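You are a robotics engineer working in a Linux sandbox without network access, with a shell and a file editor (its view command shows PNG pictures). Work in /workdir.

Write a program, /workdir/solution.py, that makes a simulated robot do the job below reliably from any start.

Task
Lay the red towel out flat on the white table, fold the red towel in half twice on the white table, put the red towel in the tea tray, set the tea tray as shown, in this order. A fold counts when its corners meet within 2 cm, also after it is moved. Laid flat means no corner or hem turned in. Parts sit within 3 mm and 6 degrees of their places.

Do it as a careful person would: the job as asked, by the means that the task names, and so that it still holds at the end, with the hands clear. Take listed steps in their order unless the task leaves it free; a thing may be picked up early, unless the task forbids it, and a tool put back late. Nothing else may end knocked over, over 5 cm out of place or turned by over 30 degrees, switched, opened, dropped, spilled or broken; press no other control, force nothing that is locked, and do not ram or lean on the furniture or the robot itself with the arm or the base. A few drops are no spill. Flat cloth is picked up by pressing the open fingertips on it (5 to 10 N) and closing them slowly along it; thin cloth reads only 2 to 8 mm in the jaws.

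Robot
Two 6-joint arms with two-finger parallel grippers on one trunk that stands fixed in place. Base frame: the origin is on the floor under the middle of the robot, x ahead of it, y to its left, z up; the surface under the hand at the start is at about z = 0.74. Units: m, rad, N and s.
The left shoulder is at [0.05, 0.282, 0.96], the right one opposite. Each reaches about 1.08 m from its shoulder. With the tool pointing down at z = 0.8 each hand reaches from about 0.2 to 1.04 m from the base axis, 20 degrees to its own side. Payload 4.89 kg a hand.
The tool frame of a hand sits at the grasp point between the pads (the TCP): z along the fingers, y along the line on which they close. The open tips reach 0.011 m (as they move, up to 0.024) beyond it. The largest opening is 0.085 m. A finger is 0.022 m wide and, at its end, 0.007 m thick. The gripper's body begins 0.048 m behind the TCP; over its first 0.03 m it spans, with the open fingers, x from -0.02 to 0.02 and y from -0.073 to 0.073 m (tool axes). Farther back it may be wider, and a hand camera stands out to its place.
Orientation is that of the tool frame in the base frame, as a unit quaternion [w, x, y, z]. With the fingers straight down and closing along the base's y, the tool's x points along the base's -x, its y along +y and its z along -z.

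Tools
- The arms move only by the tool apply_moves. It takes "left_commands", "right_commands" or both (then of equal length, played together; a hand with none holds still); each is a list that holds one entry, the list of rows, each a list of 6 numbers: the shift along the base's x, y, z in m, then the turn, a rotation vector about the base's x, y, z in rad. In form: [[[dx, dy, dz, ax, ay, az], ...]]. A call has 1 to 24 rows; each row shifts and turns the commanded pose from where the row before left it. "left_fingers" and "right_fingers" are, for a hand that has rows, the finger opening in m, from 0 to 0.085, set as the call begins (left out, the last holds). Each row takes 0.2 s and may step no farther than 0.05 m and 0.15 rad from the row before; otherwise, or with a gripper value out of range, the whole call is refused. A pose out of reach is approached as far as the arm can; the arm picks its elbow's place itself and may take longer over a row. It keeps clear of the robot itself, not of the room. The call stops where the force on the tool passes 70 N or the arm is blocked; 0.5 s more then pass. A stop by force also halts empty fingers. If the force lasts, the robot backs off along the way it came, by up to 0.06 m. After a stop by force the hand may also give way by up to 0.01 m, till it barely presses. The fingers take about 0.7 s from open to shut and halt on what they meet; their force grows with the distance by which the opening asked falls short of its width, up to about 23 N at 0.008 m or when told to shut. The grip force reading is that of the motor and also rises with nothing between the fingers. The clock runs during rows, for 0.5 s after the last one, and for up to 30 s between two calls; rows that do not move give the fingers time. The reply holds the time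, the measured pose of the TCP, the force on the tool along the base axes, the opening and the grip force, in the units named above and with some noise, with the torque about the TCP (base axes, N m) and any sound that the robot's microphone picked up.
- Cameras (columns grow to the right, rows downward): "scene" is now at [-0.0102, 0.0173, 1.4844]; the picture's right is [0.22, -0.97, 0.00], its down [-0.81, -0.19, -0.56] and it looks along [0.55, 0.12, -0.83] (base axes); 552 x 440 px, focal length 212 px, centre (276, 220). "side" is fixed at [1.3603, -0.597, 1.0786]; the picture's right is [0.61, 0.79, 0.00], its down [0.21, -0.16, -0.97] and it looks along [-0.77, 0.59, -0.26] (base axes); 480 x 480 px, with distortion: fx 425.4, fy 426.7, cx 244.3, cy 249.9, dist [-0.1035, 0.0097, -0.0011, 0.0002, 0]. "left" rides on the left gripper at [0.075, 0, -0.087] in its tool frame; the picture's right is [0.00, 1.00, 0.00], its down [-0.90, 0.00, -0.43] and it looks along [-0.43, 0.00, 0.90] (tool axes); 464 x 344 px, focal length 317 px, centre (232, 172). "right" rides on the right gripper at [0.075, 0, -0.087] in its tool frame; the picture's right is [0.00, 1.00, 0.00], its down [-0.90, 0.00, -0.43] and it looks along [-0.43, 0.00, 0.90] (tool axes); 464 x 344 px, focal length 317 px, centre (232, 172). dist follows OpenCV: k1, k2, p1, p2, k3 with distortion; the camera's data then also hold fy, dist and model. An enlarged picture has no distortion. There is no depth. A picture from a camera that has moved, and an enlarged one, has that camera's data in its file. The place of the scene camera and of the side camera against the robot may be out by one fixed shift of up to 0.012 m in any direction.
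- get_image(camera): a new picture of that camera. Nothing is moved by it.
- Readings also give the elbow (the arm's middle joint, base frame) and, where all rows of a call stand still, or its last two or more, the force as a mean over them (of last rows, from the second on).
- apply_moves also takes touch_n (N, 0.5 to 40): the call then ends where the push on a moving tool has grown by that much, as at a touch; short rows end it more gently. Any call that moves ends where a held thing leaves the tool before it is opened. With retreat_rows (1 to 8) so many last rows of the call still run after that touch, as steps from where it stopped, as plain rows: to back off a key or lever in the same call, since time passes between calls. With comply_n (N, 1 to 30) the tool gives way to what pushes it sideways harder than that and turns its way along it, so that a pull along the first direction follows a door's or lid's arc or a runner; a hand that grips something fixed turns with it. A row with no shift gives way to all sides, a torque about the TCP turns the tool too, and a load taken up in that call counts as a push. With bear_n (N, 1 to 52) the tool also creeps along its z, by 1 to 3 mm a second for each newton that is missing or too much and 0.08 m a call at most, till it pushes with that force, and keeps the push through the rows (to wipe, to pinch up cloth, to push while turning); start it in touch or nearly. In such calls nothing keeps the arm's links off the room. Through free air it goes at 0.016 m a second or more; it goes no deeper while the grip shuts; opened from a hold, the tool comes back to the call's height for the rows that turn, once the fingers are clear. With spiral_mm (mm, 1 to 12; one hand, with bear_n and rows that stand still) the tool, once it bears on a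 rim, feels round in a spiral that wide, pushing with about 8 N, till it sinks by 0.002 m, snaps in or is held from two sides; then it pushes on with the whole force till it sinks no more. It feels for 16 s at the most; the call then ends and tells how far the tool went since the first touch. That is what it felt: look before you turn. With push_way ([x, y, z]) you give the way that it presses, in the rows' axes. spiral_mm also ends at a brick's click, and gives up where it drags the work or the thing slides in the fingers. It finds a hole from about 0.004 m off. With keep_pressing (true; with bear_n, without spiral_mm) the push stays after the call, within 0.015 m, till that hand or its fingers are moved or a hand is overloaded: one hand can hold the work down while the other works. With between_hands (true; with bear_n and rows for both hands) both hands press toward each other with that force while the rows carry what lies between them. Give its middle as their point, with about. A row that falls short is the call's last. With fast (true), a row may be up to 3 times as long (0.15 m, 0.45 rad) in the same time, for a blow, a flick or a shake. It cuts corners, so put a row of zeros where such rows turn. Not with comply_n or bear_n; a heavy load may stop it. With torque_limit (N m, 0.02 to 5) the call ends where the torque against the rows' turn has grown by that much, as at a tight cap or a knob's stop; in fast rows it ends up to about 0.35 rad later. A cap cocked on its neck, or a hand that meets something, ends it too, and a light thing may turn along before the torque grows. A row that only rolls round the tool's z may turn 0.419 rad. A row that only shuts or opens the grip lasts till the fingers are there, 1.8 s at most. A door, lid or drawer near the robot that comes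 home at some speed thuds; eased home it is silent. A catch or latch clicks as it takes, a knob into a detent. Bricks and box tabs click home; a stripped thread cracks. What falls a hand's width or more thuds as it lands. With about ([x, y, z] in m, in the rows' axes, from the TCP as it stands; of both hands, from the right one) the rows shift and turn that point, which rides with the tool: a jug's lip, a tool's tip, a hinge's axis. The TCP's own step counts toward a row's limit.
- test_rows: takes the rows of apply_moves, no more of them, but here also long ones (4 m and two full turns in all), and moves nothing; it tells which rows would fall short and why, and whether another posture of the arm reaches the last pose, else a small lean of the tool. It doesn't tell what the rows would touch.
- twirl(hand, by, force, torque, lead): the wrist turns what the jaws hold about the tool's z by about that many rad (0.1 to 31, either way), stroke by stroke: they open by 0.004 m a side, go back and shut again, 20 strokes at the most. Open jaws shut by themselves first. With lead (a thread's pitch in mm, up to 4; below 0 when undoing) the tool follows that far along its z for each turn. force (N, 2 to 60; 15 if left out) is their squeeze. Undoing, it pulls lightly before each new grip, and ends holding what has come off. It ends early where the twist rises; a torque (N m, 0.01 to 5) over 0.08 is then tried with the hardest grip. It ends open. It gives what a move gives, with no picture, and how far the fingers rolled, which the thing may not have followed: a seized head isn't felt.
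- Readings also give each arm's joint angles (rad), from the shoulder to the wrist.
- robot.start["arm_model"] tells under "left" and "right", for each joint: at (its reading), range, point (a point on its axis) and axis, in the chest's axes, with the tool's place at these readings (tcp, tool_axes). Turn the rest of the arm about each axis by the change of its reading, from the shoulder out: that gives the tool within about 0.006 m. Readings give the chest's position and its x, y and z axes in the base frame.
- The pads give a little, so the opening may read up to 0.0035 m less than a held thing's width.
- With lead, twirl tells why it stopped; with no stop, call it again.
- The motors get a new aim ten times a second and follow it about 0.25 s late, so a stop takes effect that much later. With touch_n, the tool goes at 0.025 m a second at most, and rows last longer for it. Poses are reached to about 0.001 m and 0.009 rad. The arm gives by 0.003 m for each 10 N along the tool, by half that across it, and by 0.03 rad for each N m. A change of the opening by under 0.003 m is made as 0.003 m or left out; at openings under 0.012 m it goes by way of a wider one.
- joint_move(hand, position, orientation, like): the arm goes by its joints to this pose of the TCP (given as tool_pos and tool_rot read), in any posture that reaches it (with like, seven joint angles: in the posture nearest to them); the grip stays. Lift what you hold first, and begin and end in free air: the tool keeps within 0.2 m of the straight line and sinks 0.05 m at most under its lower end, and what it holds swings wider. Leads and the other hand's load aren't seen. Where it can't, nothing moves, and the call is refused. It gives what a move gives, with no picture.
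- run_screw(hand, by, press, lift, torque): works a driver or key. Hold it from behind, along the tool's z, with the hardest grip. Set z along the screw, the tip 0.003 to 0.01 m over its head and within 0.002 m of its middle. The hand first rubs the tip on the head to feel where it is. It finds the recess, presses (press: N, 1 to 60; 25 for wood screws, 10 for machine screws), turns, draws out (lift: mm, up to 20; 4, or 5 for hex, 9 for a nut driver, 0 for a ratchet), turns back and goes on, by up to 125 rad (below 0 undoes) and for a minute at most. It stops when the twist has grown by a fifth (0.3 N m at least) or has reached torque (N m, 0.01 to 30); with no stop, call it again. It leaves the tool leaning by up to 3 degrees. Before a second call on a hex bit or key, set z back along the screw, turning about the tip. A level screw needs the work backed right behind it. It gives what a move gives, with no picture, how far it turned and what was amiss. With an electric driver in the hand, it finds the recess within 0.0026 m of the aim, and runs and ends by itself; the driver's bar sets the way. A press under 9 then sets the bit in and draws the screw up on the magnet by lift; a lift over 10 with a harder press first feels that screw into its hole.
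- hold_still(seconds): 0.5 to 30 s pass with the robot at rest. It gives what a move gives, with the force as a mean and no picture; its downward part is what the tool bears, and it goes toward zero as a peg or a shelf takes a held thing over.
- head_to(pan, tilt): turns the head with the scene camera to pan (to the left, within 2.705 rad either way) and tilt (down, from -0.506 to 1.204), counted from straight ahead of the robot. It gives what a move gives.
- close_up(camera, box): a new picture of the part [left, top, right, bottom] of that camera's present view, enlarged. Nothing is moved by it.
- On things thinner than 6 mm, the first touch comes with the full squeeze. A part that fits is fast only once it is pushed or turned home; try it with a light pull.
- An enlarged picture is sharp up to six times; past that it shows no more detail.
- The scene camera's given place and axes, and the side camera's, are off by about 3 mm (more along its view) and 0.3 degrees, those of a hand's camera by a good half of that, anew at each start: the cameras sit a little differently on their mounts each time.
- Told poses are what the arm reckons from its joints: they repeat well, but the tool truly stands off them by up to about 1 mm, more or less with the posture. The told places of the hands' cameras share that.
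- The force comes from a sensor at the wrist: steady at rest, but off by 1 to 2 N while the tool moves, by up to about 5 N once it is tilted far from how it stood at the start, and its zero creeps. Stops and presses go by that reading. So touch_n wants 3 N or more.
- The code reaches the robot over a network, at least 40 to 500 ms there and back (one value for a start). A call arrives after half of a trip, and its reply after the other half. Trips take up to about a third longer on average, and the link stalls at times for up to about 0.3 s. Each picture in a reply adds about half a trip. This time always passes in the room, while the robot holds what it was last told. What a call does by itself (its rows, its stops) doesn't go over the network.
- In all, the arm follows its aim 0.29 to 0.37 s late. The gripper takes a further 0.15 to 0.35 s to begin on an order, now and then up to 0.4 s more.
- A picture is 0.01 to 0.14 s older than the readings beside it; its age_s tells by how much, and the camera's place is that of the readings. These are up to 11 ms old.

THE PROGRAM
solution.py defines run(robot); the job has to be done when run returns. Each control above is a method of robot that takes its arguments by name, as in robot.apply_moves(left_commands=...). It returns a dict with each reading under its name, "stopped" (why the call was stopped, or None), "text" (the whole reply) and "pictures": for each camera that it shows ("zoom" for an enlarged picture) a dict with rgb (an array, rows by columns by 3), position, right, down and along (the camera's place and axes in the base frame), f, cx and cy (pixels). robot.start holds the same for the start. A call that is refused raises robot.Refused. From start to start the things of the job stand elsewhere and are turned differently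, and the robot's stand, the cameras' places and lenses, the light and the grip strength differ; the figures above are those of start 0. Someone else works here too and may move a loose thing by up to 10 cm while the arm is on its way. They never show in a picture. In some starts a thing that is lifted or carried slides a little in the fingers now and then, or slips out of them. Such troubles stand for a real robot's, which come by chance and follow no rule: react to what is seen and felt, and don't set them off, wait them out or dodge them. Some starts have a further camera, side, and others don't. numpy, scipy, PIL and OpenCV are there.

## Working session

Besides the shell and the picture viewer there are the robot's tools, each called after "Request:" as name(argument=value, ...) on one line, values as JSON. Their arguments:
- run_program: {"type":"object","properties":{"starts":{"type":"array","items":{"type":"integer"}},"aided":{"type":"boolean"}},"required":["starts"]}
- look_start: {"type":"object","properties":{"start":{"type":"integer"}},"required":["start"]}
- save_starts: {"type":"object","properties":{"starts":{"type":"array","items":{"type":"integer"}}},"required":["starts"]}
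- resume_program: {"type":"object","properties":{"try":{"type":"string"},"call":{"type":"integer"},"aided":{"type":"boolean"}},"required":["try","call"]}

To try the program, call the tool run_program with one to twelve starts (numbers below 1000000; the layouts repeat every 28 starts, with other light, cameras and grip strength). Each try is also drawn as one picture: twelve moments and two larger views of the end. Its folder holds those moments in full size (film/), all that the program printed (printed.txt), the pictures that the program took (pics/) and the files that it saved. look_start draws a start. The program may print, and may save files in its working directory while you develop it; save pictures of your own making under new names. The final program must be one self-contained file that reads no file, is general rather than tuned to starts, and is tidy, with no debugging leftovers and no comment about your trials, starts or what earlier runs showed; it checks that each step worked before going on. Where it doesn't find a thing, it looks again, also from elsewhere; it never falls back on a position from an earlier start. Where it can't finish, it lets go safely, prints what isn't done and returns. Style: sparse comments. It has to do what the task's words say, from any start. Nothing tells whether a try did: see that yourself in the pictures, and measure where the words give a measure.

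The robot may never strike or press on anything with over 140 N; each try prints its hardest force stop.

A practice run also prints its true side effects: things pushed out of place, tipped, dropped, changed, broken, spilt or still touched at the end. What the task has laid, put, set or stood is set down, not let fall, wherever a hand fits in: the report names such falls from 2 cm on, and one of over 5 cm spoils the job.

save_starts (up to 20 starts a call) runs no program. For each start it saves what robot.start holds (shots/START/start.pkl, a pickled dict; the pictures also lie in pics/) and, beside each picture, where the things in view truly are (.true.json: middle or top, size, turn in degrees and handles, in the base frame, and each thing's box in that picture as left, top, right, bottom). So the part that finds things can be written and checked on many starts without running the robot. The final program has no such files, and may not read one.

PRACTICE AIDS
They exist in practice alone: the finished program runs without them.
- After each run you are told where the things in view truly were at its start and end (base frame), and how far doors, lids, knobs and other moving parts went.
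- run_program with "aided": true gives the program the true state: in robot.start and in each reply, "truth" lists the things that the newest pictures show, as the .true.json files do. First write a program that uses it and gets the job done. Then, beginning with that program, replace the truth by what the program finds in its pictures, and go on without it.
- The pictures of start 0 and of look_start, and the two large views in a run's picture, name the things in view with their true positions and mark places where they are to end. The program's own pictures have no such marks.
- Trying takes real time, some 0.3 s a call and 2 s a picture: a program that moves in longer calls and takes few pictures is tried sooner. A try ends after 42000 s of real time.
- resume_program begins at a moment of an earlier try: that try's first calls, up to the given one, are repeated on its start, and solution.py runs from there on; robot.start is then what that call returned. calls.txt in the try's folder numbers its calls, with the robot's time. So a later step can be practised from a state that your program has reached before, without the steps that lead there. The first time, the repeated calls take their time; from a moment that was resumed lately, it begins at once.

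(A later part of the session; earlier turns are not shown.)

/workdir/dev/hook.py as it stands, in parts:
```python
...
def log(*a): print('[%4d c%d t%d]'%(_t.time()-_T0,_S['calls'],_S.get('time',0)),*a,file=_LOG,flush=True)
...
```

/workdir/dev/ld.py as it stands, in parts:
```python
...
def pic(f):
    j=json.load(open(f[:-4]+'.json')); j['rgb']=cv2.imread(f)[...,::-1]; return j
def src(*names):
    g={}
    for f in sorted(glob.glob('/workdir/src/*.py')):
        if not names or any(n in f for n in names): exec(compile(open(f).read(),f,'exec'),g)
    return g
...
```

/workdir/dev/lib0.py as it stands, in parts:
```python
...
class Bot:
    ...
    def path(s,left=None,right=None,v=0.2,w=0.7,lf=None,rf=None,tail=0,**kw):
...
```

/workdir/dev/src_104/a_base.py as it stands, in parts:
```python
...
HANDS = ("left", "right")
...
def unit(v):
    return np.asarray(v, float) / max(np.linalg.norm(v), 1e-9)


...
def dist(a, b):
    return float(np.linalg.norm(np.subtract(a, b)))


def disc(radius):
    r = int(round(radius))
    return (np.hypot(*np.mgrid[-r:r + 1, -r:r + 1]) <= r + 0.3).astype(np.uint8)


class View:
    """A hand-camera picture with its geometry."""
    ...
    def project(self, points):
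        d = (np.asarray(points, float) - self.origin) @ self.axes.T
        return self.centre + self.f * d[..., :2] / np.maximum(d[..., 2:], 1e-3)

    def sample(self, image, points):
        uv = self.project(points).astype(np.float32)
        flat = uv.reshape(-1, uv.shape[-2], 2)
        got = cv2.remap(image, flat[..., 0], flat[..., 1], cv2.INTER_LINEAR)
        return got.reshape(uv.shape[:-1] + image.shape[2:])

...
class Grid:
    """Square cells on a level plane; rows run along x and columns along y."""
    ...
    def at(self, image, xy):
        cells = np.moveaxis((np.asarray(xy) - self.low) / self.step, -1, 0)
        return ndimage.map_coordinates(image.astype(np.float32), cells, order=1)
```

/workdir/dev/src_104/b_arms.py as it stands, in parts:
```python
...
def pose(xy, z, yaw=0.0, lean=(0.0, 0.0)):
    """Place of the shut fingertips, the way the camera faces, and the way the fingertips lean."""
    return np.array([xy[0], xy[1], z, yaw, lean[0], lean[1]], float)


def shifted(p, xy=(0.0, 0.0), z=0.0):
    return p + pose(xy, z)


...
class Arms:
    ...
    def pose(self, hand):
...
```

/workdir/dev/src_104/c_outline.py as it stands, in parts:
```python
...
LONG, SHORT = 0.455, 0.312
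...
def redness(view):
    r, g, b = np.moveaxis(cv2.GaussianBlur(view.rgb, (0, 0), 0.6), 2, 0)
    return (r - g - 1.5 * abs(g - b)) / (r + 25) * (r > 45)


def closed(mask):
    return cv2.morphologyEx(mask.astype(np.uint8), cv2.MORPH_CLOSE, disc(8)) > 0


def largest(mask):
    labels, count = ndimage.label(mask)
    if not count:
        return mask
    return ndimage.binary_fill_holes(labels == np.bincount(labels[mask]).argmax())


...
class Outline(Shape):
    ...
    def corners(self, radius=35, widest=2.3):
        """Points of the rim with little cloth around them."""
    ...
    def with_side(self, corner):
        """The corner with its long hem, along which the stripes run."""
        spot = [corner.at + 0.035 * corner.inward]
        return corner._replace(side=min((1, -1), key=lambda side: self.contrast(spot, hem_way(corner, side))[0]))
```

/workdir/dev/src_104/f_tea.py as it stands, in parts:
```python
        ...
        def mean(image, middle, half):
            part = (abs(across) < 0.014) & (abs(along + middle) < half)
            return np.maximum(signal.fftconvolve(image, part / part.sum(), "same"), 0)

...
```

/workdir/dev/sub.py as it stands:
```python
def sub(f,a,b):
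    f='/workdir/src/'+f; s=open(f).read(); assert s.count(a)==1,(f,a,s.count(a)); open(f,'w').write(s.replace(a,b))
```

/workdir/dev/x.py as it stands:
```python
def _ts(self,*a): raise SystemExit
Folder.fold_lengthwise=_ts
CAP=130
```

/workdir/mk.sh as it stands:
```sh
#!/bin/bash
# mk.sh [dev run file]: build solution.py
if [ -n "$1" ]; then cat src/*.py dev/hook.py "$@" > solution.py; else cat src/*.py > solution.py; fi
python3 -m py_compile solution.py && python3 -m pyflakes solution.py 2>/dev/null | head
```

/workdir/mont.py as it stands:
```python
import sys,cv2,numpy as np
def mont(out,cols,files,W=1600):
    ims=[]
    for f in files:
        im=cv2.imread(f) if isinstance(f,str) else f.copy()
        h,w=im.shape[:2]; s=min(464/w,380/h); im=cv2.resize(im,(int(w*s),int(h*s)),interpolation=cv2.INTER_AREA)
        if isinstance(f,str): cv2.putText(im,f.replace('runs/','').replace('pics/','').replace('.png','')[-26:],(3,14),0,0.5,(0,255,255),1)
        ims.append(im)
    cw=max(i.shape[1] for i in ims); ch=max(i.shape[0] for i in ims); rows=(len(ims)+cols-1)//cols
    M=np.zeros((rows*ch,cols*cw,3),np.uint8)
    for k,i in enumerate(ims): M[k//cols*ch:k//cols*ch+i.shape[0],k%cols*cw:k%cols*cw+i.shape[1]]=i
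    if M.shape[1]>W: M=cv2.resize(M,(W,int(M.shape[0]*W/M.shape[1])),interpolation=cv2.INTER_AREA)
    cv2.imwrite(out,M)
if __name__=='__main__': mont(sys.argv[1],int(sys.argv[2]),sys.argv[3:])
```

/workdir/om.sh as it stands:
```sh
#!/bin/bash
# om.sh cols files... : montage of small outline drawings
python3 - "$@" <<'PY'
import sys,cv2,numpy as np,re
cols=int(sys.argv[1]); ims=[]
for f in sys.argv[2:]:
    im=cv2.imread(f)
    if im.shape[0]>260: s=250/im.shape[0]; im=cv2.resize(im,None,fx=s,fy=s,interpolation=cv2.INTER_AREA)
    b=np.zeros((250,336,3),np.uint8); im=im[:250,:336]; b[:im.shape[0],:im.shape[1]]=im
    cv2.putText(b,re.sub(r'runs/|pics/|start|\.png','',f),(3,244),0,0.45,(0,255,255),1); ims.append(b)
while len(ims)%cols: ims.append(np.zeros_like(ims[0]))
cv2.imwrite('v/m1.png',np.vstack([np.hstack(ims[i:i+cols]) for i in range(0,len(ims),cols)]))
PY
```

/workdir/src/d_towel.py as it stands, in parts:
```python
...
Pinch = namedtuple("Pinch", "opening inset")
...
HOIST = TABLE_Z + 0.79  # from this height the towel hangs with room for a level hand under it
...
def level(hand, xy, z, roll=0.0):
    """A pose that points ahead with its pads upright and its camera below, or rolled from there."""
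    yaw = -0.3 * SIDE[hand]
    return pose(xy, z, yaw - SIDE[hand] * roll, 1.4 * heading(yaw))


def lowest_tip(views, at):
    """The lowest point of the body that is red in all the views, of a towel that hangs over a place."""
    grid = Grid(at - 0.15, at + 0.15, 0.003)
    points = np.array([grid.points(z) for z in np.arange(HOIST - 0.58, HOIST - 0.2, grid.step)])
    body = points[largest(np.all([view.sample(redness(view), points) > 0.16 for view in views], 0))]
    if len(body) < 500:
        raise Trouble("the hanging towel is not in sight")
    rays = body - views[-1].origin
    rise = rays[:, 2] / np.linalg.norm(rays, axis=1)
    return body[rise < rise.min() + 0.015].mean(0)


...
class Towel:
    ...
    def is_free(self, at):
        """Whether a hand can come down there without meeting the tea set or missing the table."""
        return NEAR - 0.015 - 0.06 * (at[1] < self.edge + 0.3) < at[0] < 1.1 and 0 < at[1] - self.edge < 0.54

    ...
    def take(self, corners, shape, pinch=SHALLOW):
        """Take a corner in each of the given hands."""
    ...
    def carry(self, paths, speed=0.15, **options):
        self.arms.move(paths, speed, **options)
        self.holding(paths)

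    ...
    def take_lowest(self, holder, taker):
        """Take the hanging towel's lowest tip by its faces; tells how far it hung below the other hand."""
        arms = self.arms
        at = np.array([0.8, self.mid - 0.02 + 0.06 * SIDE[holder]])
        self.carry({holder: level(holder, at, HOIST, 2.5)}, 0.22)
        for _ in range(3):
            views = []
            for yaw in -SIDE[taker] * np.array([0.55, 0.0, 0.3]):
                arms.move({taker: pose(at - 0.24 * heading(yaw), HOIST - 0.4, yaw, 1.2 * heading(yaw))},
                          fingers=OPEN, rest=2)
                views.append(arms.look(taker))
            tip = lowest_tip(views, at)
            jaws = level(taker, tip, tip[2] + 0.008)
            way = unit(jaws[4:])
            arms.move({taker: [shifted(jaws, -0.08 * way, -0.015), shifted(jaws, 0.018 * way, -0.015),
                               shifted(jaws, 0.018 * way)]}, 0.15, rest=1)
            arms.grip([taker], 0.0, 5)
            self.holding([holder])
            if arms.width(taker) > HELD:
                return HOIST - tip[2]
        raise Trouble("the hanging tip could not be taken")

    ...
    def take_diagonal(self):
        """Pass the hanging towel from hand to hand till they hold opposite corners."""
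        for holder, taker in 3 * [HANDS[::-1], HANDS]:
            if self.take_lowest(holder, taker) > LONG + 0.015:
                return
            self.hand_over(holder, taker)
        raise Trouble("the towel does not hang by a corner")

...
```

View /workdir/v/m1.png

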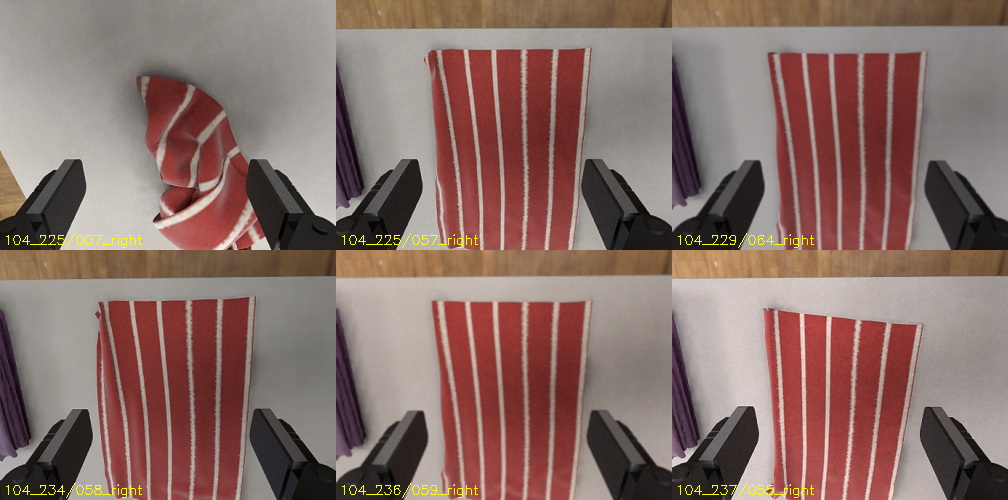

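```bash
cd /workdir && grep -n "def fetch" -A24 dev/src_104/d_towel.py; grep -n "def free_corners" -A22 dev/src_104/d_towel.py; sed -n 278,300p dev/src_104/d_towel.py
cat > dev/r18.py <<'E'
def _grab(self,shape):
    tips=[c for c in shape.corners(widest=3.0) if self.is_free(c.at+0.035*c.inward)]
    first=shape.with_side(min(tips,key=lambda c:c.angle-6*dist(c.at,shape.middle)+12*max(0,c.at[0]-0.95,c.at[1]-0.15,self.mid-0.23-c.at[1])))
    self.take({'right':first},shape,Pinch(0.04,0.066))
    self.carry({'right':shifted(self.arms.pose('right'),z=0.4)},0.22)
Towel.grab=_grab
CAP=75
E
./mk.sh dev/r11.py dev/x.py dev/r18.py
```

```text
302:    def fetch(self, shape):
303-        """Bring the towel back to the free stretch, held anywhere."""
304-        arms = self.arms
305-        depth = cv2.distanceTransform(shape.mask.astype(np.uint8), cv2.DIST_L2, 5)
306-        depth *= (TOP.y > self.edge + 0.02) & ((TOP.y < self.edge + 0.25) | (TOP.x[:, None] > NEAR))
307-        if not depth.any():
308-            raise Trouble("the towel is out of reach")
309-        spot = eased("right", pose(TOP.place(np.unravel_index(depth.argmax(), depth.shape)), CLOTH_Z))
310-        arms.travel({"right": shifted(spot, z=0.1)}, 0.9, fingers=0.06)
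311-        arms.feel("right", shifted(spot, z=-0.01), 6)
312-        for opening in (0.06, 0.0):
313-            arms.grip(["right"], opening, 4, bear_n=8)
314-        self.carry({"right": [shifted(spot, z=0.4), pose((0.8, self.mid - 0.05), CLOTH_Z + 0.4)]})
315-        self.let_go()
316-
317-    def is_flat(self, shape, slack=BRUSHED):
318-        frame = shape.frame()
319-        lack = np.tile([SHORT, LONG], 2) - sides(frame)
320-        return lack[0::2].max() < 0.011 and lack[1::2].max() < 0.015 and shape.dents(frame).max() < slack
321-
322-    def near_hem_is_straight(self, shape, slack):
323-        frame = shape.frame()
324-        return shape.dents(frame)[[0, 3]].max() < slack and sides(frame)[3] > LONG - 0.018
325-
326-    def hooked(self, shape, among):
214:    def free_corners(self, shape, widest):
215-        return [c for c in shape.corners(widest=widest) if self.is_free(c.at + 0.035 * c.inward)]
216-
217-    def far_tips(self, shape):
218-        """Corners that the left hand can take without meeting the right one."""
219-        held = self.arms.pose("right")[:2]
220-        return [c for c in self.free_corners(shape, 2.7) if within_left_reach(c) and c.at[1] > held[1] + 0.15
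221-                and dist(c.at + DEEP.inset * c.inward, held) > 0.17]
222-
223-    def hang_out(self, end, length, yaw):
224-        """Let the towel hang from the right hand; tells the path that trails it toward the table's edge."""
225-        path = drape(pose(end, CLOTH_Z + 0.01, yaw), unit((-0.2, -1)), length, 0.12)
226-        self.park_left()
227-        self.carry({"right": [shifted(self.arms.pose("right"), z=0.2), path[0]]}, 0.22, rest=3)
228-        return path
229-
230-    def draw_out(self):
231-        """Trail the towel out, turned so that its lowest tip lands bare beyond the pleats; tells how it lies."""
232-        yaw = np.pi / 2
233-        for by in (0.8, 1.2, 0.6, 0.0):
234-            path = self.hang_out((0.7, self.mid - 0.45), 0.5, yaw)
235-            self.carry({"right": path[:5]}, 0.18)
236-            shape, held = self.left_view(), path[4][:2]
                tips = self.far_tips(shape)
            if not tips:
                break
            held = arms.pose("right")[:2]
            self.take({"left": max(tips, key=lambda c: dist(c.at, held) - 0.04 * c.angle
                                   - 0.1 * (wrong is not None and dist(c.at, wrong) < 0.08))}, shape, DEEP)
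            laid, opposite = self.lay_diagonal(way, twist)
            wrong, way = (None, -way) if opposite else (laid, -1)
            shape = self.left_view()
            in_hand = Corner(arms.pose("right")[:2] - 0.03 * Y, Y, 0.0)
            loose = [c for c in self.free_corners(shape, 2.6)
                     if dist(c.at, in_hand.at) > 0.12 and not (opposite and dist(c.at, laid) < 0.1)]
            hem = self.best_hem(shape, loose + [in_hand], -1, least if opposite else 0.45)
            if hem:
                if hem["right"].at is in_hand.at:
                    del hem["right"]
                else:
                    arms.grip(["right"], 0.05, 3)
                return self.lay_away(hem, shape)
            tips = self.far_tips(shape)
        self.shunned.append(np.array([0.73, self.edge + 0.04]))
        self.carry({"right": self.hang_out(self.shunned[-1], 0.33, np.pi / 2)}, 0.18)
        arms.grip(["right"], 0.05, 3)
```

Request:
run_program(starts=[100,101,102,103], aided=true)

```text
start 100: the program ran to its end; ended at 197 s after 75 calls; force stops 0; side effects: tt towel is still touched; picture: runs/109_start100/film.png
truly, at the start (base frame, m): red towel middle [0.93, -0.049, 0.768], its own corners [[0.955, -0.044, 0.741], [1.036, -0.049, 0.741], [0.87, -0.022, 0.755], [0.772, -0.105, 0.743]], 17% lying open; white table top [0.87, 0.085, 0.74], turned 0.0 degrees; tea tray top [0.395, -0.138, 0.744], turned 0.0 degrees; glass holder middle [0.347, 0.111, 0.755], turned -88.0 degrees; gold-rimmed tea glass middle [0.256, 0.119, 0.78], turned 77.0 degrees; glass holder middle [0.444, 0.107, 0.755], turned 107.0 degrees; gold-rimmed tea glass middle [0.365, 0.206, 0.78], turned -4.0 degrees; glass holder middle [0.552,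 0.2, 0.755], turned 160.0 degrees; gold-rimmed tea glass middle [0.446, 0.199, 0.78], turned -6.0 degrees; sugar shaker middle [0.528, 0.112, 0.772], turned -17.0 degrees; tea tray leaflet middle [0.44, 0.344, 0.873], turned 0.0 degrees; tea tray middle [0.395, -0.095, 0.752], turned 0.0 degrees; upholstery button middle [0.52, 0.5, 0.806], turned 90.0 degrees; button press lever middle [0.375, 0.582, 1.125], turned to -0.0 degrees (shut 0.0, open 80.0); button press ram middle [0.36, 0.55, 0.896], slid to 0.0 (shut 0.0, open 0.042); upholstery button middle [0.52, 0.545, 0.806], turned 90.0 degrees
truly, at the end (base frame, m): red towel middle [0.814, -0.148, 1.307], its own corners [[0.897, -0.17, 1.11], [0.81, -0.244, 1.071], [0.823, -0.093, 1.371], [0.83, -0.151, 1.485]], 14% lying open; white table top [0.87, 0.085, 0.74], turned 0.0 degrees; tea tray top [0.395, -0.138, 0.744], turned 0.0 degrees; glass holder middle [0.347, 0.111, 0.755], turned -88.0 degrees; gold-rimmed tea glass middle [0.256, 0.119, 0.78], turned 77.0 degrees; glass holder middle [0.444, 0.107, 0.755], turned 107.0 degrees; gold-rimmed tea glass middle [0.365, 0.206, 0.78], turned -4.0 degrees; glass holder middle [0.552, 0.2, 0.755], turned 160.0 degrees; gold-rimmed tea glass middle [0.446, 0.199, 0.78], turned -6.0 degrees; sugar shaker middle [0.528, 0.112, 0.772], turned -17.0 degrees
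truly, parts that move: button press lever turns from 0 (shut) to 80 (open) degrees: -0 at the start, -0 to -0 on the way, -0 at the end; button press ram slides from 0 (shut) to 42 (open) mm: 0 at the start, 0 to 0 on the way, 0 at the end

start 101: the program ran to its end; ended at 170 s after 75 calls; force stops 0; side effects: tt towel is still touched; picture: runs/109_start101/film.png
truly, at the start (base frame, m): red towel middle [0.93, -0.099, 0.768], its own corners [[0.955, -0.094, 0.741], [1.036, -0.099, 0.741], [0.87, -0.072, 0.755], [0.772, -0.155, 0.743]], 17% lying open; white table top [0.87, 0.035, 0.74], turned 0.0 degrees; tea tray top [0.395, -0.188, 0.744], turned 0.0 degrees; glass holder middle [0.256, 0.053, 0.755], turned -4.0 degrees; gold-rimmed tea glass middle [0.28, 0.132, 0.78], turned -14.0 degrees; glass holder middle [0.343, 0.052, 0.755], turned -3.0 degrees; gold-rimmed tea glass middle [0.395, 0.134, 0.78], turned -36.0 degrees; glass holder middle [0.503, 0.129, 0.755], turned -72.0 degrees; gold-rimmed tea glass middle [0.591, 0.137, 0.78], turned 113.0 degrees; sugar shaker middle [0.468, 0.046, 0.772], turned -7.0 degrees; tea tray leaflet middle [0.436, 0.303, 0.873], turned -1.0 degrees; upholstery button middle [0.52, 0.45, 0.806], turned 90.0 degrees; button press ram middle [0.36, 0.5, 0.896], slid to 0.0 (shut 0.0, open 0.042); tea tray middle [0.395, -0.145, 0.752], turned 0.0 degrees; upholstery button middle [0.52, 0.495, 0.806], turned 90.0 degrees; button press lever middle [0.375, 0.532, 1.125], turned to -0.0 degrees (shut 0.0, open 80.0)
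truly, at the end (base frame, m): red towel middle [0.731, -0.17, 1.259], its own corners [[0.737, -0.198, 1.0], [0.735, -0.215, 1.107], [0.745, -0.181, 1.551], [0.785, -0.131, 1.25]], 8% lying open; white table top [0.87, 0.035, 0.74], turned 0.0 degrees; tea tray top [0.395, -0.188, 0.744], turned 0.0 degrees; glass holder middle [0.256, 0.053, 0.755], turned -4.0 degrees; gold-rimmed tea glass middle [0.28, 0.132, 0.78], turned -14.0 degrees; glass holder middle [0.343, 0.052, 0.755], turned -3.0 degrees; gold-rimmed tea glass middle [0.395, 0.134, 0.78], turned -36.0 degrees; glass holder middle [0.503, 0.129, 0.755], turned -72.0 degrees; gold-rimmed tea glass middle [0.591, 0.137, 0.78], turned 113.0 degrees; sugar shaker middle [0.468, 0.046, 0.772], turned -7.0 degrees; tea tray middle [0.395, -0.145, 0.752], turned 0.0 degrees
truly, parts that move: button press ram slides from 0 (shut) to 42 (open) mm: 0 at the start, 0 to 0 on the way, 0 at the end; button press lever turns from 0 (shut) to 80 (open) degrees: -0 at the start, -0 to -0 on the way, -0 at the end

start 102: the program ran to its end; ended at 201 s after 75 calls; force stops 0; side effects: tt towel is still touched; picture: runs/109_start102/film.png
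truly, at the start (base frame, m): red towel middle [0.93, -0.049, 0.768], its own corners [[0.955, -0.044, 0.741], [1.036, -0.049, 0.741], [0.87, -0.022, 0.755], [0.772, -0.105, 0.743]], 17% lying open; white table top [0.87, 0.085, 0.74], turned 0.0 degrees; tea tray top [0.395, -0.138, 0.744], turned 0.0 degrees; glass holder middle [0.252, 0.124, 0.755], turned 74.0 degrees; gold-rimmed tea glass middle [0.269, 0.2, 0.78], turned 6.0 degrees; glass holder middle [0.35, 0.123, 0.755], turned 100.0 degrees; gold-rimmed tea glass middle [0.444, 0.203, 0.78], turned -96.0 degrees; glass holder middle [0.429, 0.112, 0.755], turned -79.0 degrees; gold-rimmed tea glass middle [0.518, 0.192, 0.78], turned 86.0 degrees; sugar shaker middle [0.518, 0.107, 0.772], turned 83.0 degrees; tea tray leaflet middle [0.44, 0.344, 0.873], turned 0.0 degrees; upholstery button middle [0.52, 0.5, 0.806], turned 90.0 degrees; upholstery button middle [0.52, 0.545, 0.806], turned 90.0 degrees; fixings tray middle [0.66, 0.57, 0.82], turned 90.0 degrees; hex nut middle [0.641, 0.582, 0.809], turned 91.0 degrees; button press ram middle [0.36, 0.55, 0.896], slid to 0.0 (shut 0.0, open 0.042)
truly, at the end (base frame, m): red towel middle [0.765, 0.005, 1.28], its own corners [[0.667, -0.038, 1.349], [0.807, 0.002, 1.529], [0.792, -0.101, 1.095], [0.771, 0.081, 1.029]], 10% lying open; tea tray top [0.395, -0.138, 0.744], turned 0.0 degrees; glass holder middle [0.252, 0.124, 0.755], turned 74.0 degrees; gold-rimmed tea glass middle [0.269, 0.2, 0.78], turned 6.0 degrees; glass holder middle [0.35, 0.123, 0.755], turned 100.0 degrees; gold-rimmed tea glass middle [0.444, 0.203, 0.78], turned -96.0 degrees; glass holder middle [0.429, 0.112, 0.755], turned -79.0 degrees; gold-rimmed tea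 glass middle [0.518, 0.192, 0.78], turned 86.0 degrees; sugar shaker middle [0.518, 0.107, 0.772], turned 83.0 degrees; tea tray middle [0.395, -0.095, 0.752], turned 0.0 degrees
truly, parts that move: button press ram slides from 0 (shut) to 42 (open) mm: 0 at the start, 0 to 0 on the way, 0 at the end; button press lever turns from 0 (shut) to 80 (open) degrees: -0 at the start, -0 to -0 on the way, -0 at the end

start 103: the program ran to its end; ended at 171 s after 75 calls; force stops 0; side effects: tt towel is still touched; picture: runs/109_start103/film.png
truly, at the start (base frame, m): red towel middle [0.93, -0.049, 0.768], its own corners [[0.955, -0.044, 0.741], [1.036, -0.049, 0.741], [0.87, -0.022, 0.755], [0.772, -0.105, 0.743]], 17% lying open; white table top [0.87, 0.085, 0.74], turned 0.0 degrees; tea tray top [0.395, -0.138, 0.744], turned 0.0 degrees; glass holder middle [0.247, 0.101, 0.755], turned 1.0 degrees; gold-rimmed tea glass middle [0.284, 0.184, 0.78], turned -70.0 degrees; glass holder middle [0.314, 0.096, 0.755], turned -7.0 degrees; gold-rimmed tea glass middle [0.433, 0.187, 0.78], turned -9.0 degrees; glass holder middle [0.462, 0.103, 0.755], turned -99.0 degrees; gold-rimmed tea glass middle [0.53, 0.188, 0.78], turned -102.0 degrees; sugar shaker middle [0.55, 0.113, 0.772], turned -7.0 degrees; tea tray leaflet middle [0.445, 0.334, 0.873], turned 1.0 degrees; button press lever middle [0.375, 0.582, 1.125], turned to -0.0 degrees (shut 0.0, open 80.0); upholstery button middle [0.52, 0.5, 0.806], turned 90.0 degrees; button press ram middle [0.36, 0.55, 0.896], slid to 0.0 (shut 0.0, open 0.042); upholstery button middle [0.52, 0.545, 0.806], turned 90.0 degrees; hex nut middle [0.64, 0.544, 0.809], turned 90.0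 degrees
truly, at the end (base frame, m): red towel middle [0.735, 0.013, 1.325], its own corners [[0.748, 0.032, 1.55], [0.798, -0.007, 1.508], [0.765, 0.003, 1.092], [0.775, -0.006, 1.101]], 8% lying open; white table top [0.87, 0.085, 0.74], turned 0.0 degrees; tea tray top [0.395, -0.138, 0.744], turned 0.0 degrees; glass holder middle [0.247, 0.101, 0.755], turned 1.0 degrees; gold-rimmed tea glass middle [0.284, 0.184, 0.78], turned -70.0 degrees; glass holder middle [0.314, 0.096, 0.755], turned -7.0 degrees; gold-rimmed tea glass middle [0.433, 0.187, 0.78], turned -9.0 degrees; glass holder middle [0.462, 0.103, 0.755], turned -99.0 degrees; gold-rimmed tea glass middle [0.53, 0.188, 0.78], turned -102.0 degrees; sugar shaker middle [0.55, 0.113, 0.772], turned -7.0 degrees; tea tray middle [0.395, -0.095, 0.752], turned 0.0 degrees
truly, parts that move: button press lever turns from 0 (shut) to 80 (open) degrees: -0 at the start, -0 to -0 on the way, -0 at the end; button press ram slides from 0 (shut) to 42 (open) mm: 0 at the start, 0 to 0 on the way, 0 at the end
```

```bash
cd /workdir; for s in 100 101 102 103; do echo == $s; grep -v -E "survey|open_out|> pinch" runs/109_start$s/log.txt | cut -c1-120 | head -22; done
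```

```text
== 100
[  51 c10 t22] < pinch [right] w 0.0853 0.0024 
[ 141 c18 t41] TIP b off [9, 37, -449] err [17, -15, 8] z [-406, -457, -194, -36]
[ 183 c20 t49] < take_lowest 0.4487 w 0.0016 0.0024 
[ 183 c20 t49] > hand_over right left
[ 307 c30 t71] TIP c off [-36, 37, -428] err [10, -63, -10] z [-256, 20, -418, -531]
[ 370 c32 t83] < take_lowest 0.4283 w 0.0016 0.0024 
[ 370 c32 t83] > hand_over left right
[ 569 c42 t105] TIP b off [-56, 10, -416] err [17, 52, 17] z [-432, -433, -95, -106]
[ 599 c44 t112] < take_lowest 0.4156 w 0.0024 0.0024 
[ 599 c44 t112] > hand_over right left
[ 733 c54 t135] TIP c off [-5, 58, -455] err [-12, 100, -29] z [-195, 12, -426, -502]
[ 812 c56 t147] < take_lowest 0.4554 w 0.0024 0.0019 
[ 812 c56 t147] > hand_over left right
[ 972 c66 t170] TIP a off [99, -66, -448] err [121, -65, 5] z [-453, -477, -160, -46]
[1115 c74 t191] TIP a off [137, -56, -441] err [161, -64, 12] z [-453, -474, -162, -46]
[1141 c75 t197] CAP
[1141 c75 t197] END
== 101
[  48 c10 t20] < pinch [right] w 0.0851 0.0024 
[ 119 c18 t36] TIP a off [25, -2, -417] err [27, -18, 0] z [-417, -461, -154, -3]
[ 154 c20 t44] < take_lowest 0.4171 w 0.0024 0.0024 
[ 154 c20 t44] > hand_over right left
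[ 282 c30 t63] TIP c off [20, 2, -451] err [-24, 9, 14] z [8, -94, -465, -443]
[ 331 c32 t70] < take_lowest 0.4511 w 0.0024 0.0032 
[ 331 c32 t70] > hand_over left right
[ 531 c42 t90] TIP a off [-50, -9, -437] err [28, 67, 1] z [-438, -437, 5, 11]
[ 594 c44 t99] < take_lowest 0.437 w 0.0371 0.0032 
[ 594 c44 t99] > hand_over right left
[ 710 c54 t119] TIP d off [71, 50, -432] err [83, 61, 8] z [-37, -44, -444, -440]
[ 854 c62 t137] TIP d off [103, -8, -431] err [113, 12, 6] z [-36, -44, -443, -437]
[ 929 c64 t147] < take_lowest 0.4314 w 0.0376 0.0072 
[ 929 c64 t147] > hand_over left right
[1056 c74 t166] TIP a off [-78, 19, -483] err [-14, 57, 47] z [-530, -423, 21, -280]
[1070 c75 t170] CAP
[1070 c75 t170] END
== 102
[  48 c10 t22] < pinch [right] w 0.0852 0.0020 
[ 126 c18 t40] TIP b off [-55, 56, -467] err [13, 13, 8] z [-426, -475, -160, -73]
[ 176 c20 t51] < take_lowest 0.4669 w 0.0029 0.0020 
[ 176 c20 t51] > hand_over right left
[ 295 c30 t72] TIP c off [54, 39, -466] err [30, -20, -40] z [-241, 15, -426, -529]
[ 360 c32 t84] < take_lowest 0.4659 w 0.0029 0.0020 
[ 360 c32 t84] > hand_over left right
[ 561 c42 t106] TIP b off [-82, 57, -392] err [29, 17, 71] z [-420, -463, -142, 9]
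[ 598 c44 t113] < take_lowest 0.3925 w 0.0023 0.0020 
[ 598 c44 t113] > hand_over right left
[ 730 c54 t135] TIP c off [-13, 57, -393] err [-30, 108, -19] z [-217, -14, -374, -467]
[ 814 c56 t146] < take_lowest 0.3928 w 0.0023 0.0032 
[ 814 c56 t146] > hand_over left right
[ 997 c66 t169] TIP a off [104, -71, -414] err [66, -94, 9] z [-423, -460, -109, -50]
[1086 c68 t180] < take_lowest 0.4138 w 0.0029 0.0032 
[1086 c68 t180] > hand_over right left
[1194 c75 t200] CAP
[1194 c75 t200] END
== 103
[  45 c10 t19] < pinch [right] w 0.0853 0.0024 
[ 113 c18 t34] TIP a off [58, 45, -449] err [13, 60, -24] z [-425, -473, -206, -73]
[ 147 c20 t42] < take_lowest 0.4491 w 0.0014 0.0024 
[ 147 c20 t42] > hand_over right left
[ 267 c30 t61] TIP c off [-110, 18, -434] err [-95, -28, -9] z [-221, 16, -425, -513]
[ 325 c32 t71] < take_lowest 0.4338 w 0.0014 0.0031 
[ 325 c32 t71] > hand_over left right
[ 470 c42 t90] TIP b off [-57, -19, -429] err [-21, -6, 24] z [-457, -453, -60, -112]
[ 516 c44 t96] < take_lowest 0.4285 w 0.0024 0.0031 
[ 516 c44 t96] > hand_over right left
[ 616 c54 t115] TIP c off [9, 22, -446] err [26, 34, 2] z [-135, -47, -448, -480]
[ 663 c56 t125] < take_lowest 0.446 w 0.0024 0.0027 
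[ 663 c56 t125] > hand_over left right
[ 806 c66 t144] TIP a off [19, -18, -439] err [62, -5, 2] z [-441, -429, 8, -31]
[ 887 c68 t154] < take_lowest 0.4393 w 0.0041 0.0031 
[ 887 c68 t154] > hand_over right left
[1025 c75 t171] CAP
[1025 c75 t171] END
```

```bash
cd /workdir && ls runs/109_start100/pics | sed -n 13,40p | tr '\n' ' '; cat dev/ld.py | head -20; f=""; for s in 100 102; do f="$f $(ls runs/109_start$s/pics/*.png | grep -v /000_ | sed -n 4,9p)"; done; ./om.sh 3 $f
```

```text
007_right.json 007_right.png 018_left.json 018_left.png 021_left.json 021_left.png 023_left.json 023_left.png 035_right.json 035_right.png 037_right.json 037_right.png 040_right.json 040_right.png 051_left.json 051_left.png 053_left.json 053_left.png 056_left.json 056_left.png 067_right.json 067_right.png 069_right.json 069_right.png 071_right.json 071_right.png 083_left.json 083_left.png import json,glob,cv2,numpy as np,sys
sys.path.insert(0,'/workdir')
from mont import mont
def pic(f):
    j=json.load(open(f[:-4]+'.json')); j['rgb']=cv2.imread(f)[...,::-1]; return j
def src(*names):
    g={}
    for f in sorted(glob.glob('/workdir/src/*.py')):
        if not names or any(n in f for n in names): exec(compile(open(f).read(),f,'exec'),g)
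    return g
def truth(n):
    T={}
    for f in glob.glob('/workdir/shots/%d/pics/*.true.json'%(n%28)):
        j=json.load(open(f)); j=j['things'] if isinstance(j,dict) else j
        for t in j: T[t['name']+str(t.get('centre'))]=t
    return list(T.values())
def draw(g,o,box=None,marks=(),label=''):
    TOP=g['TOP']; P=TOP.points(0.742); im=np.zeros(P.shape,np.uint8)
    for v in o.views:
        s=v.sees(P); im[s]=np.clip(v.sample(v.rgb,P)[s][:,::-1],0,255)
```

View /workdir/v/m1.png

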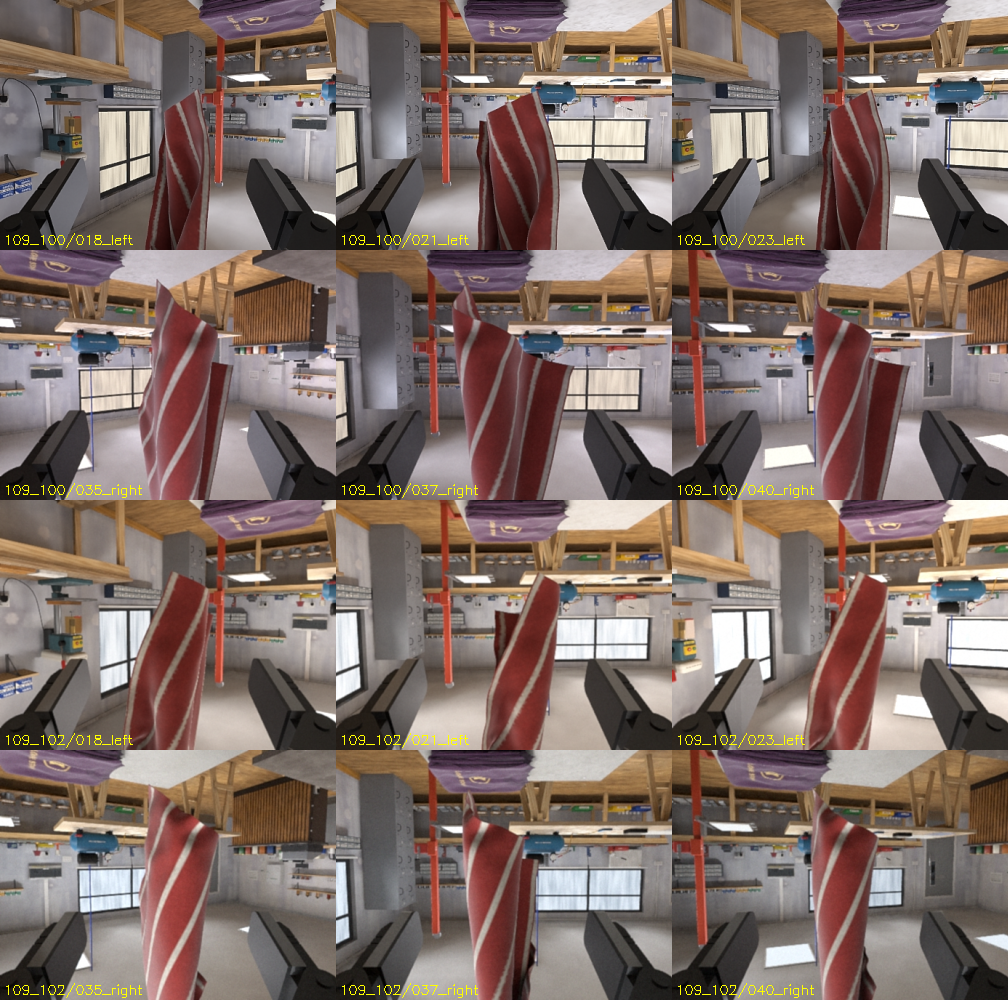

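```bash
cd /workdir && cat runs/109_start100/pics/035_right.json | head -c 600; echo; cat > dev/tip.py <<'E'
import sys; sys.path.insert(0,'dev')
from ld import *
import re
g=src(); globals().update(g)
def lowest_tip(views, at):
    grid = Grid(at - 0.16, at + 0.16, 0.003)
    points = np.array([grid.points(z) for z in np.arange(HOIST - 0.58, HOIST - 0.25, grid.step)])
    masks=[cv2.dilate(closed(redness(view) > 0.16).astype(np.uint8),disc(2)).astype(np.float32) for view in views]
    body = points[largest(np.all([view.sample(m, points) > 0.5 for view,m in zip(views,masks)], 0))]
    A,b=0,0
    for view in views:
        rays=body-view.origin; rays/=np.linalg.norm(rays,axis=1,keepdims=True)
        ray=unit(rays[rays[:,2]<rays[:,2].min()+0.012].mean(0))
        P=np.eye(3)-np.outer(ray,ray); A=A+P; b=b+P@view.origin
    tri=np.linalg.solve(A,b)
    rays = body - views[-1].origin
    rise = rays[:, 2] / np.linalg.norm(rays, axis=1)
    return body[rise < rise.min() + 0.015].mean(0),tri,masks
ims=[]
for d in sorted(glob.glob('runs/'+sys.argv[1])):
    fs=[f for f in sorted(glob.glob(d+'/pics/*.png')) if abs(pic(f)['along'][2])<0.3 and 'side' not in f]
    tips=[l for l in open(d+'/log.txt') if 'TIP' in l]
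    edge=-0.331 if int(d.split('start')[1])%28 in(2,6,9,12,17,24) else -0.281
    for k,l in enumerate(tips[:int(sys.argv[2])]):
        f3=fs[3*k:3*k+3]; views=[View(pic(f)) for f in f3]
        at=np.array([0.8,edge+LONG/2+0.022-0.02+0.06*(1 if 'right' in f3[0] else -1)])
        r,tri,masks=lowest_tip(views,at)
        m=re.search(r'TIP (\w) off (\[.*?\]) err (\[.*?\]) z (\[.*?\])',l)
        print(d[-3:],k,((r-[*at,HOIST])*1000).round(),((tri-[*at,HOIST])*1000).round(),m[1],np.subtract(eval(m[2]),eval(m[3])),m[4])
        for v,mk in zip(views,masks):
            im=np.clip(v.rgb[...,::-1],0,255).astype(np.uint8).copy()
            cv2.drawContours(im,cv2.findContours(mk.astype(np.uint8),cv2.RETR_LIST,1)[0],-1,(0,255,0),1)
            cv2.circle(im,tuple(v.project(r).astype(int).tolist()),5,(255,255,0),2); cv2.circle(im,tuple(v.project(tri).astype(int).tolist()),3,(0,255,255),-1)
            ims.append(cv2.resize(im[:260,100:364],(200,197),interpolation=cv2.INTER_AREA))
while len(ims)%6: ims.append(ims[0]*0)
cv2.imwrite('v/m1.png',np.vstack([np.hstack(ims[i:i+6]) for i in range(0,len(ims),6)]))
E
python3 dev/tip.py '109*' 2
```

```text
{"position": [0.4831, -0.1884, 1.0998], "right": [-0.5196, 0.8544, -0.0011], "down": [-0.0612, -0.0359, 0.9975], "along": [0.8523, 0.5183, 0.071], "f": 317.3, "cx": 232.0, "cy": 172.0, "age_s": 0.078}
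100 0 [  21.   35. -452.] [  18.   36. -453.] b [  -8   52 -457] [-406, -457, -194, -36]
100 1 [ -70.  -54. -506.] [ -69.  -54. -507.] c [ -46  100 -418] [-256, 20, -418, -531]
101 0 [  50.   61. -444.] [  50.   61. -445.] a [  -2   16 -417] [-417, -461, -154, -3]
101 1 [  36.    8. -459.] [  29.    6. -460.] c [  44   -7 -465] [8, -94, -465, -443]
102 0 [ -63.   50. -468.] [ -63.   49. -469.] b [ -68   43 -475] [-426, -475, -160, -73]
102 1 [ -43.  -52. -513.] [ -42.  -51. -513.] c [  24   59 -426] [-241, 15, -426, -529]
103 0 [ -14.   51. -463.] [ -11.   51. -464.] a [  45  -15 -425] [-425, -473, -206, -73]
103 1 [ -55.  -32. -493.] [ -51.  -30. -494.] c [ -15   46 -425] [-221, 16, -425, -513]
```

View /workdir/v/m1.png

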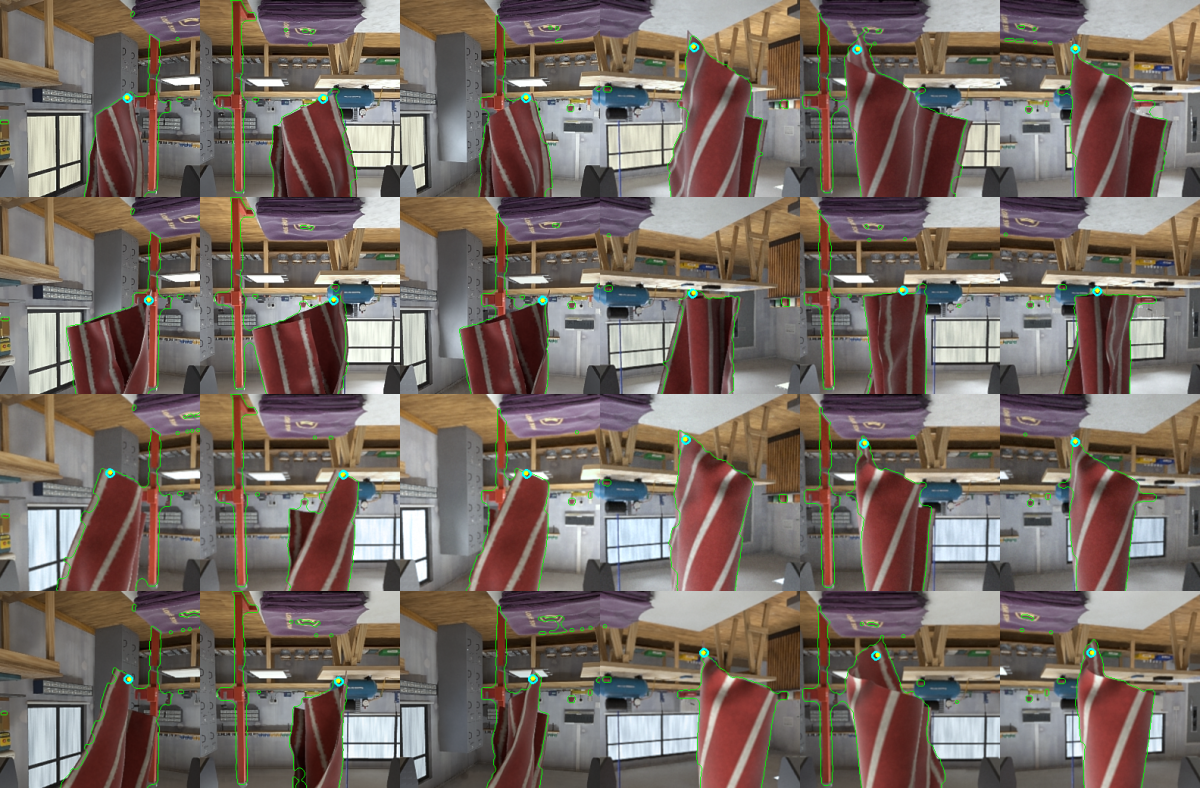

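```bash
cd /workdir && python3 - <<'E'
import sys; sys.path.insert(0,'dev')
from sub import sub
sub('d_towel.py','''    body = points[largest(np.all([view.sample(redness(view), points) > 0.16 for view in views], 0))]
''','''    masks = [cv2.dilate(closed(redness(view) > 0.16).astype(np.float32), disc(2)) for view in views]
    body = points[largest(np.all([view.sample(mask, points) > 0.5 for view, mask in zip(views, masks)], 0))]
''')
sub('d_towel.py','''        for holder, taker in 3 * [HANDS[::-1], HANDS]:
            if self.take_lowest(holder, taker) > LONG + 0.015:
''','''        for k, (holder, taker) in enumerate(3 * [HANDS[::-1], HANDS]):
            if self.take_lowest(holder, taker) > LONG + 0.015 and k:
''')
sub('d_towel.py','jaws = level(taker, tip, tip[2] + 0.008)','jaws = level(taker, tip, tip[2] + 0.004)')
E
sed -i 's/CAP=75/CAP=80/' dev/r18.py; ./mk.sh dev/r11.py dev/x.py dev/r18.py
```

```text
(no output)
```

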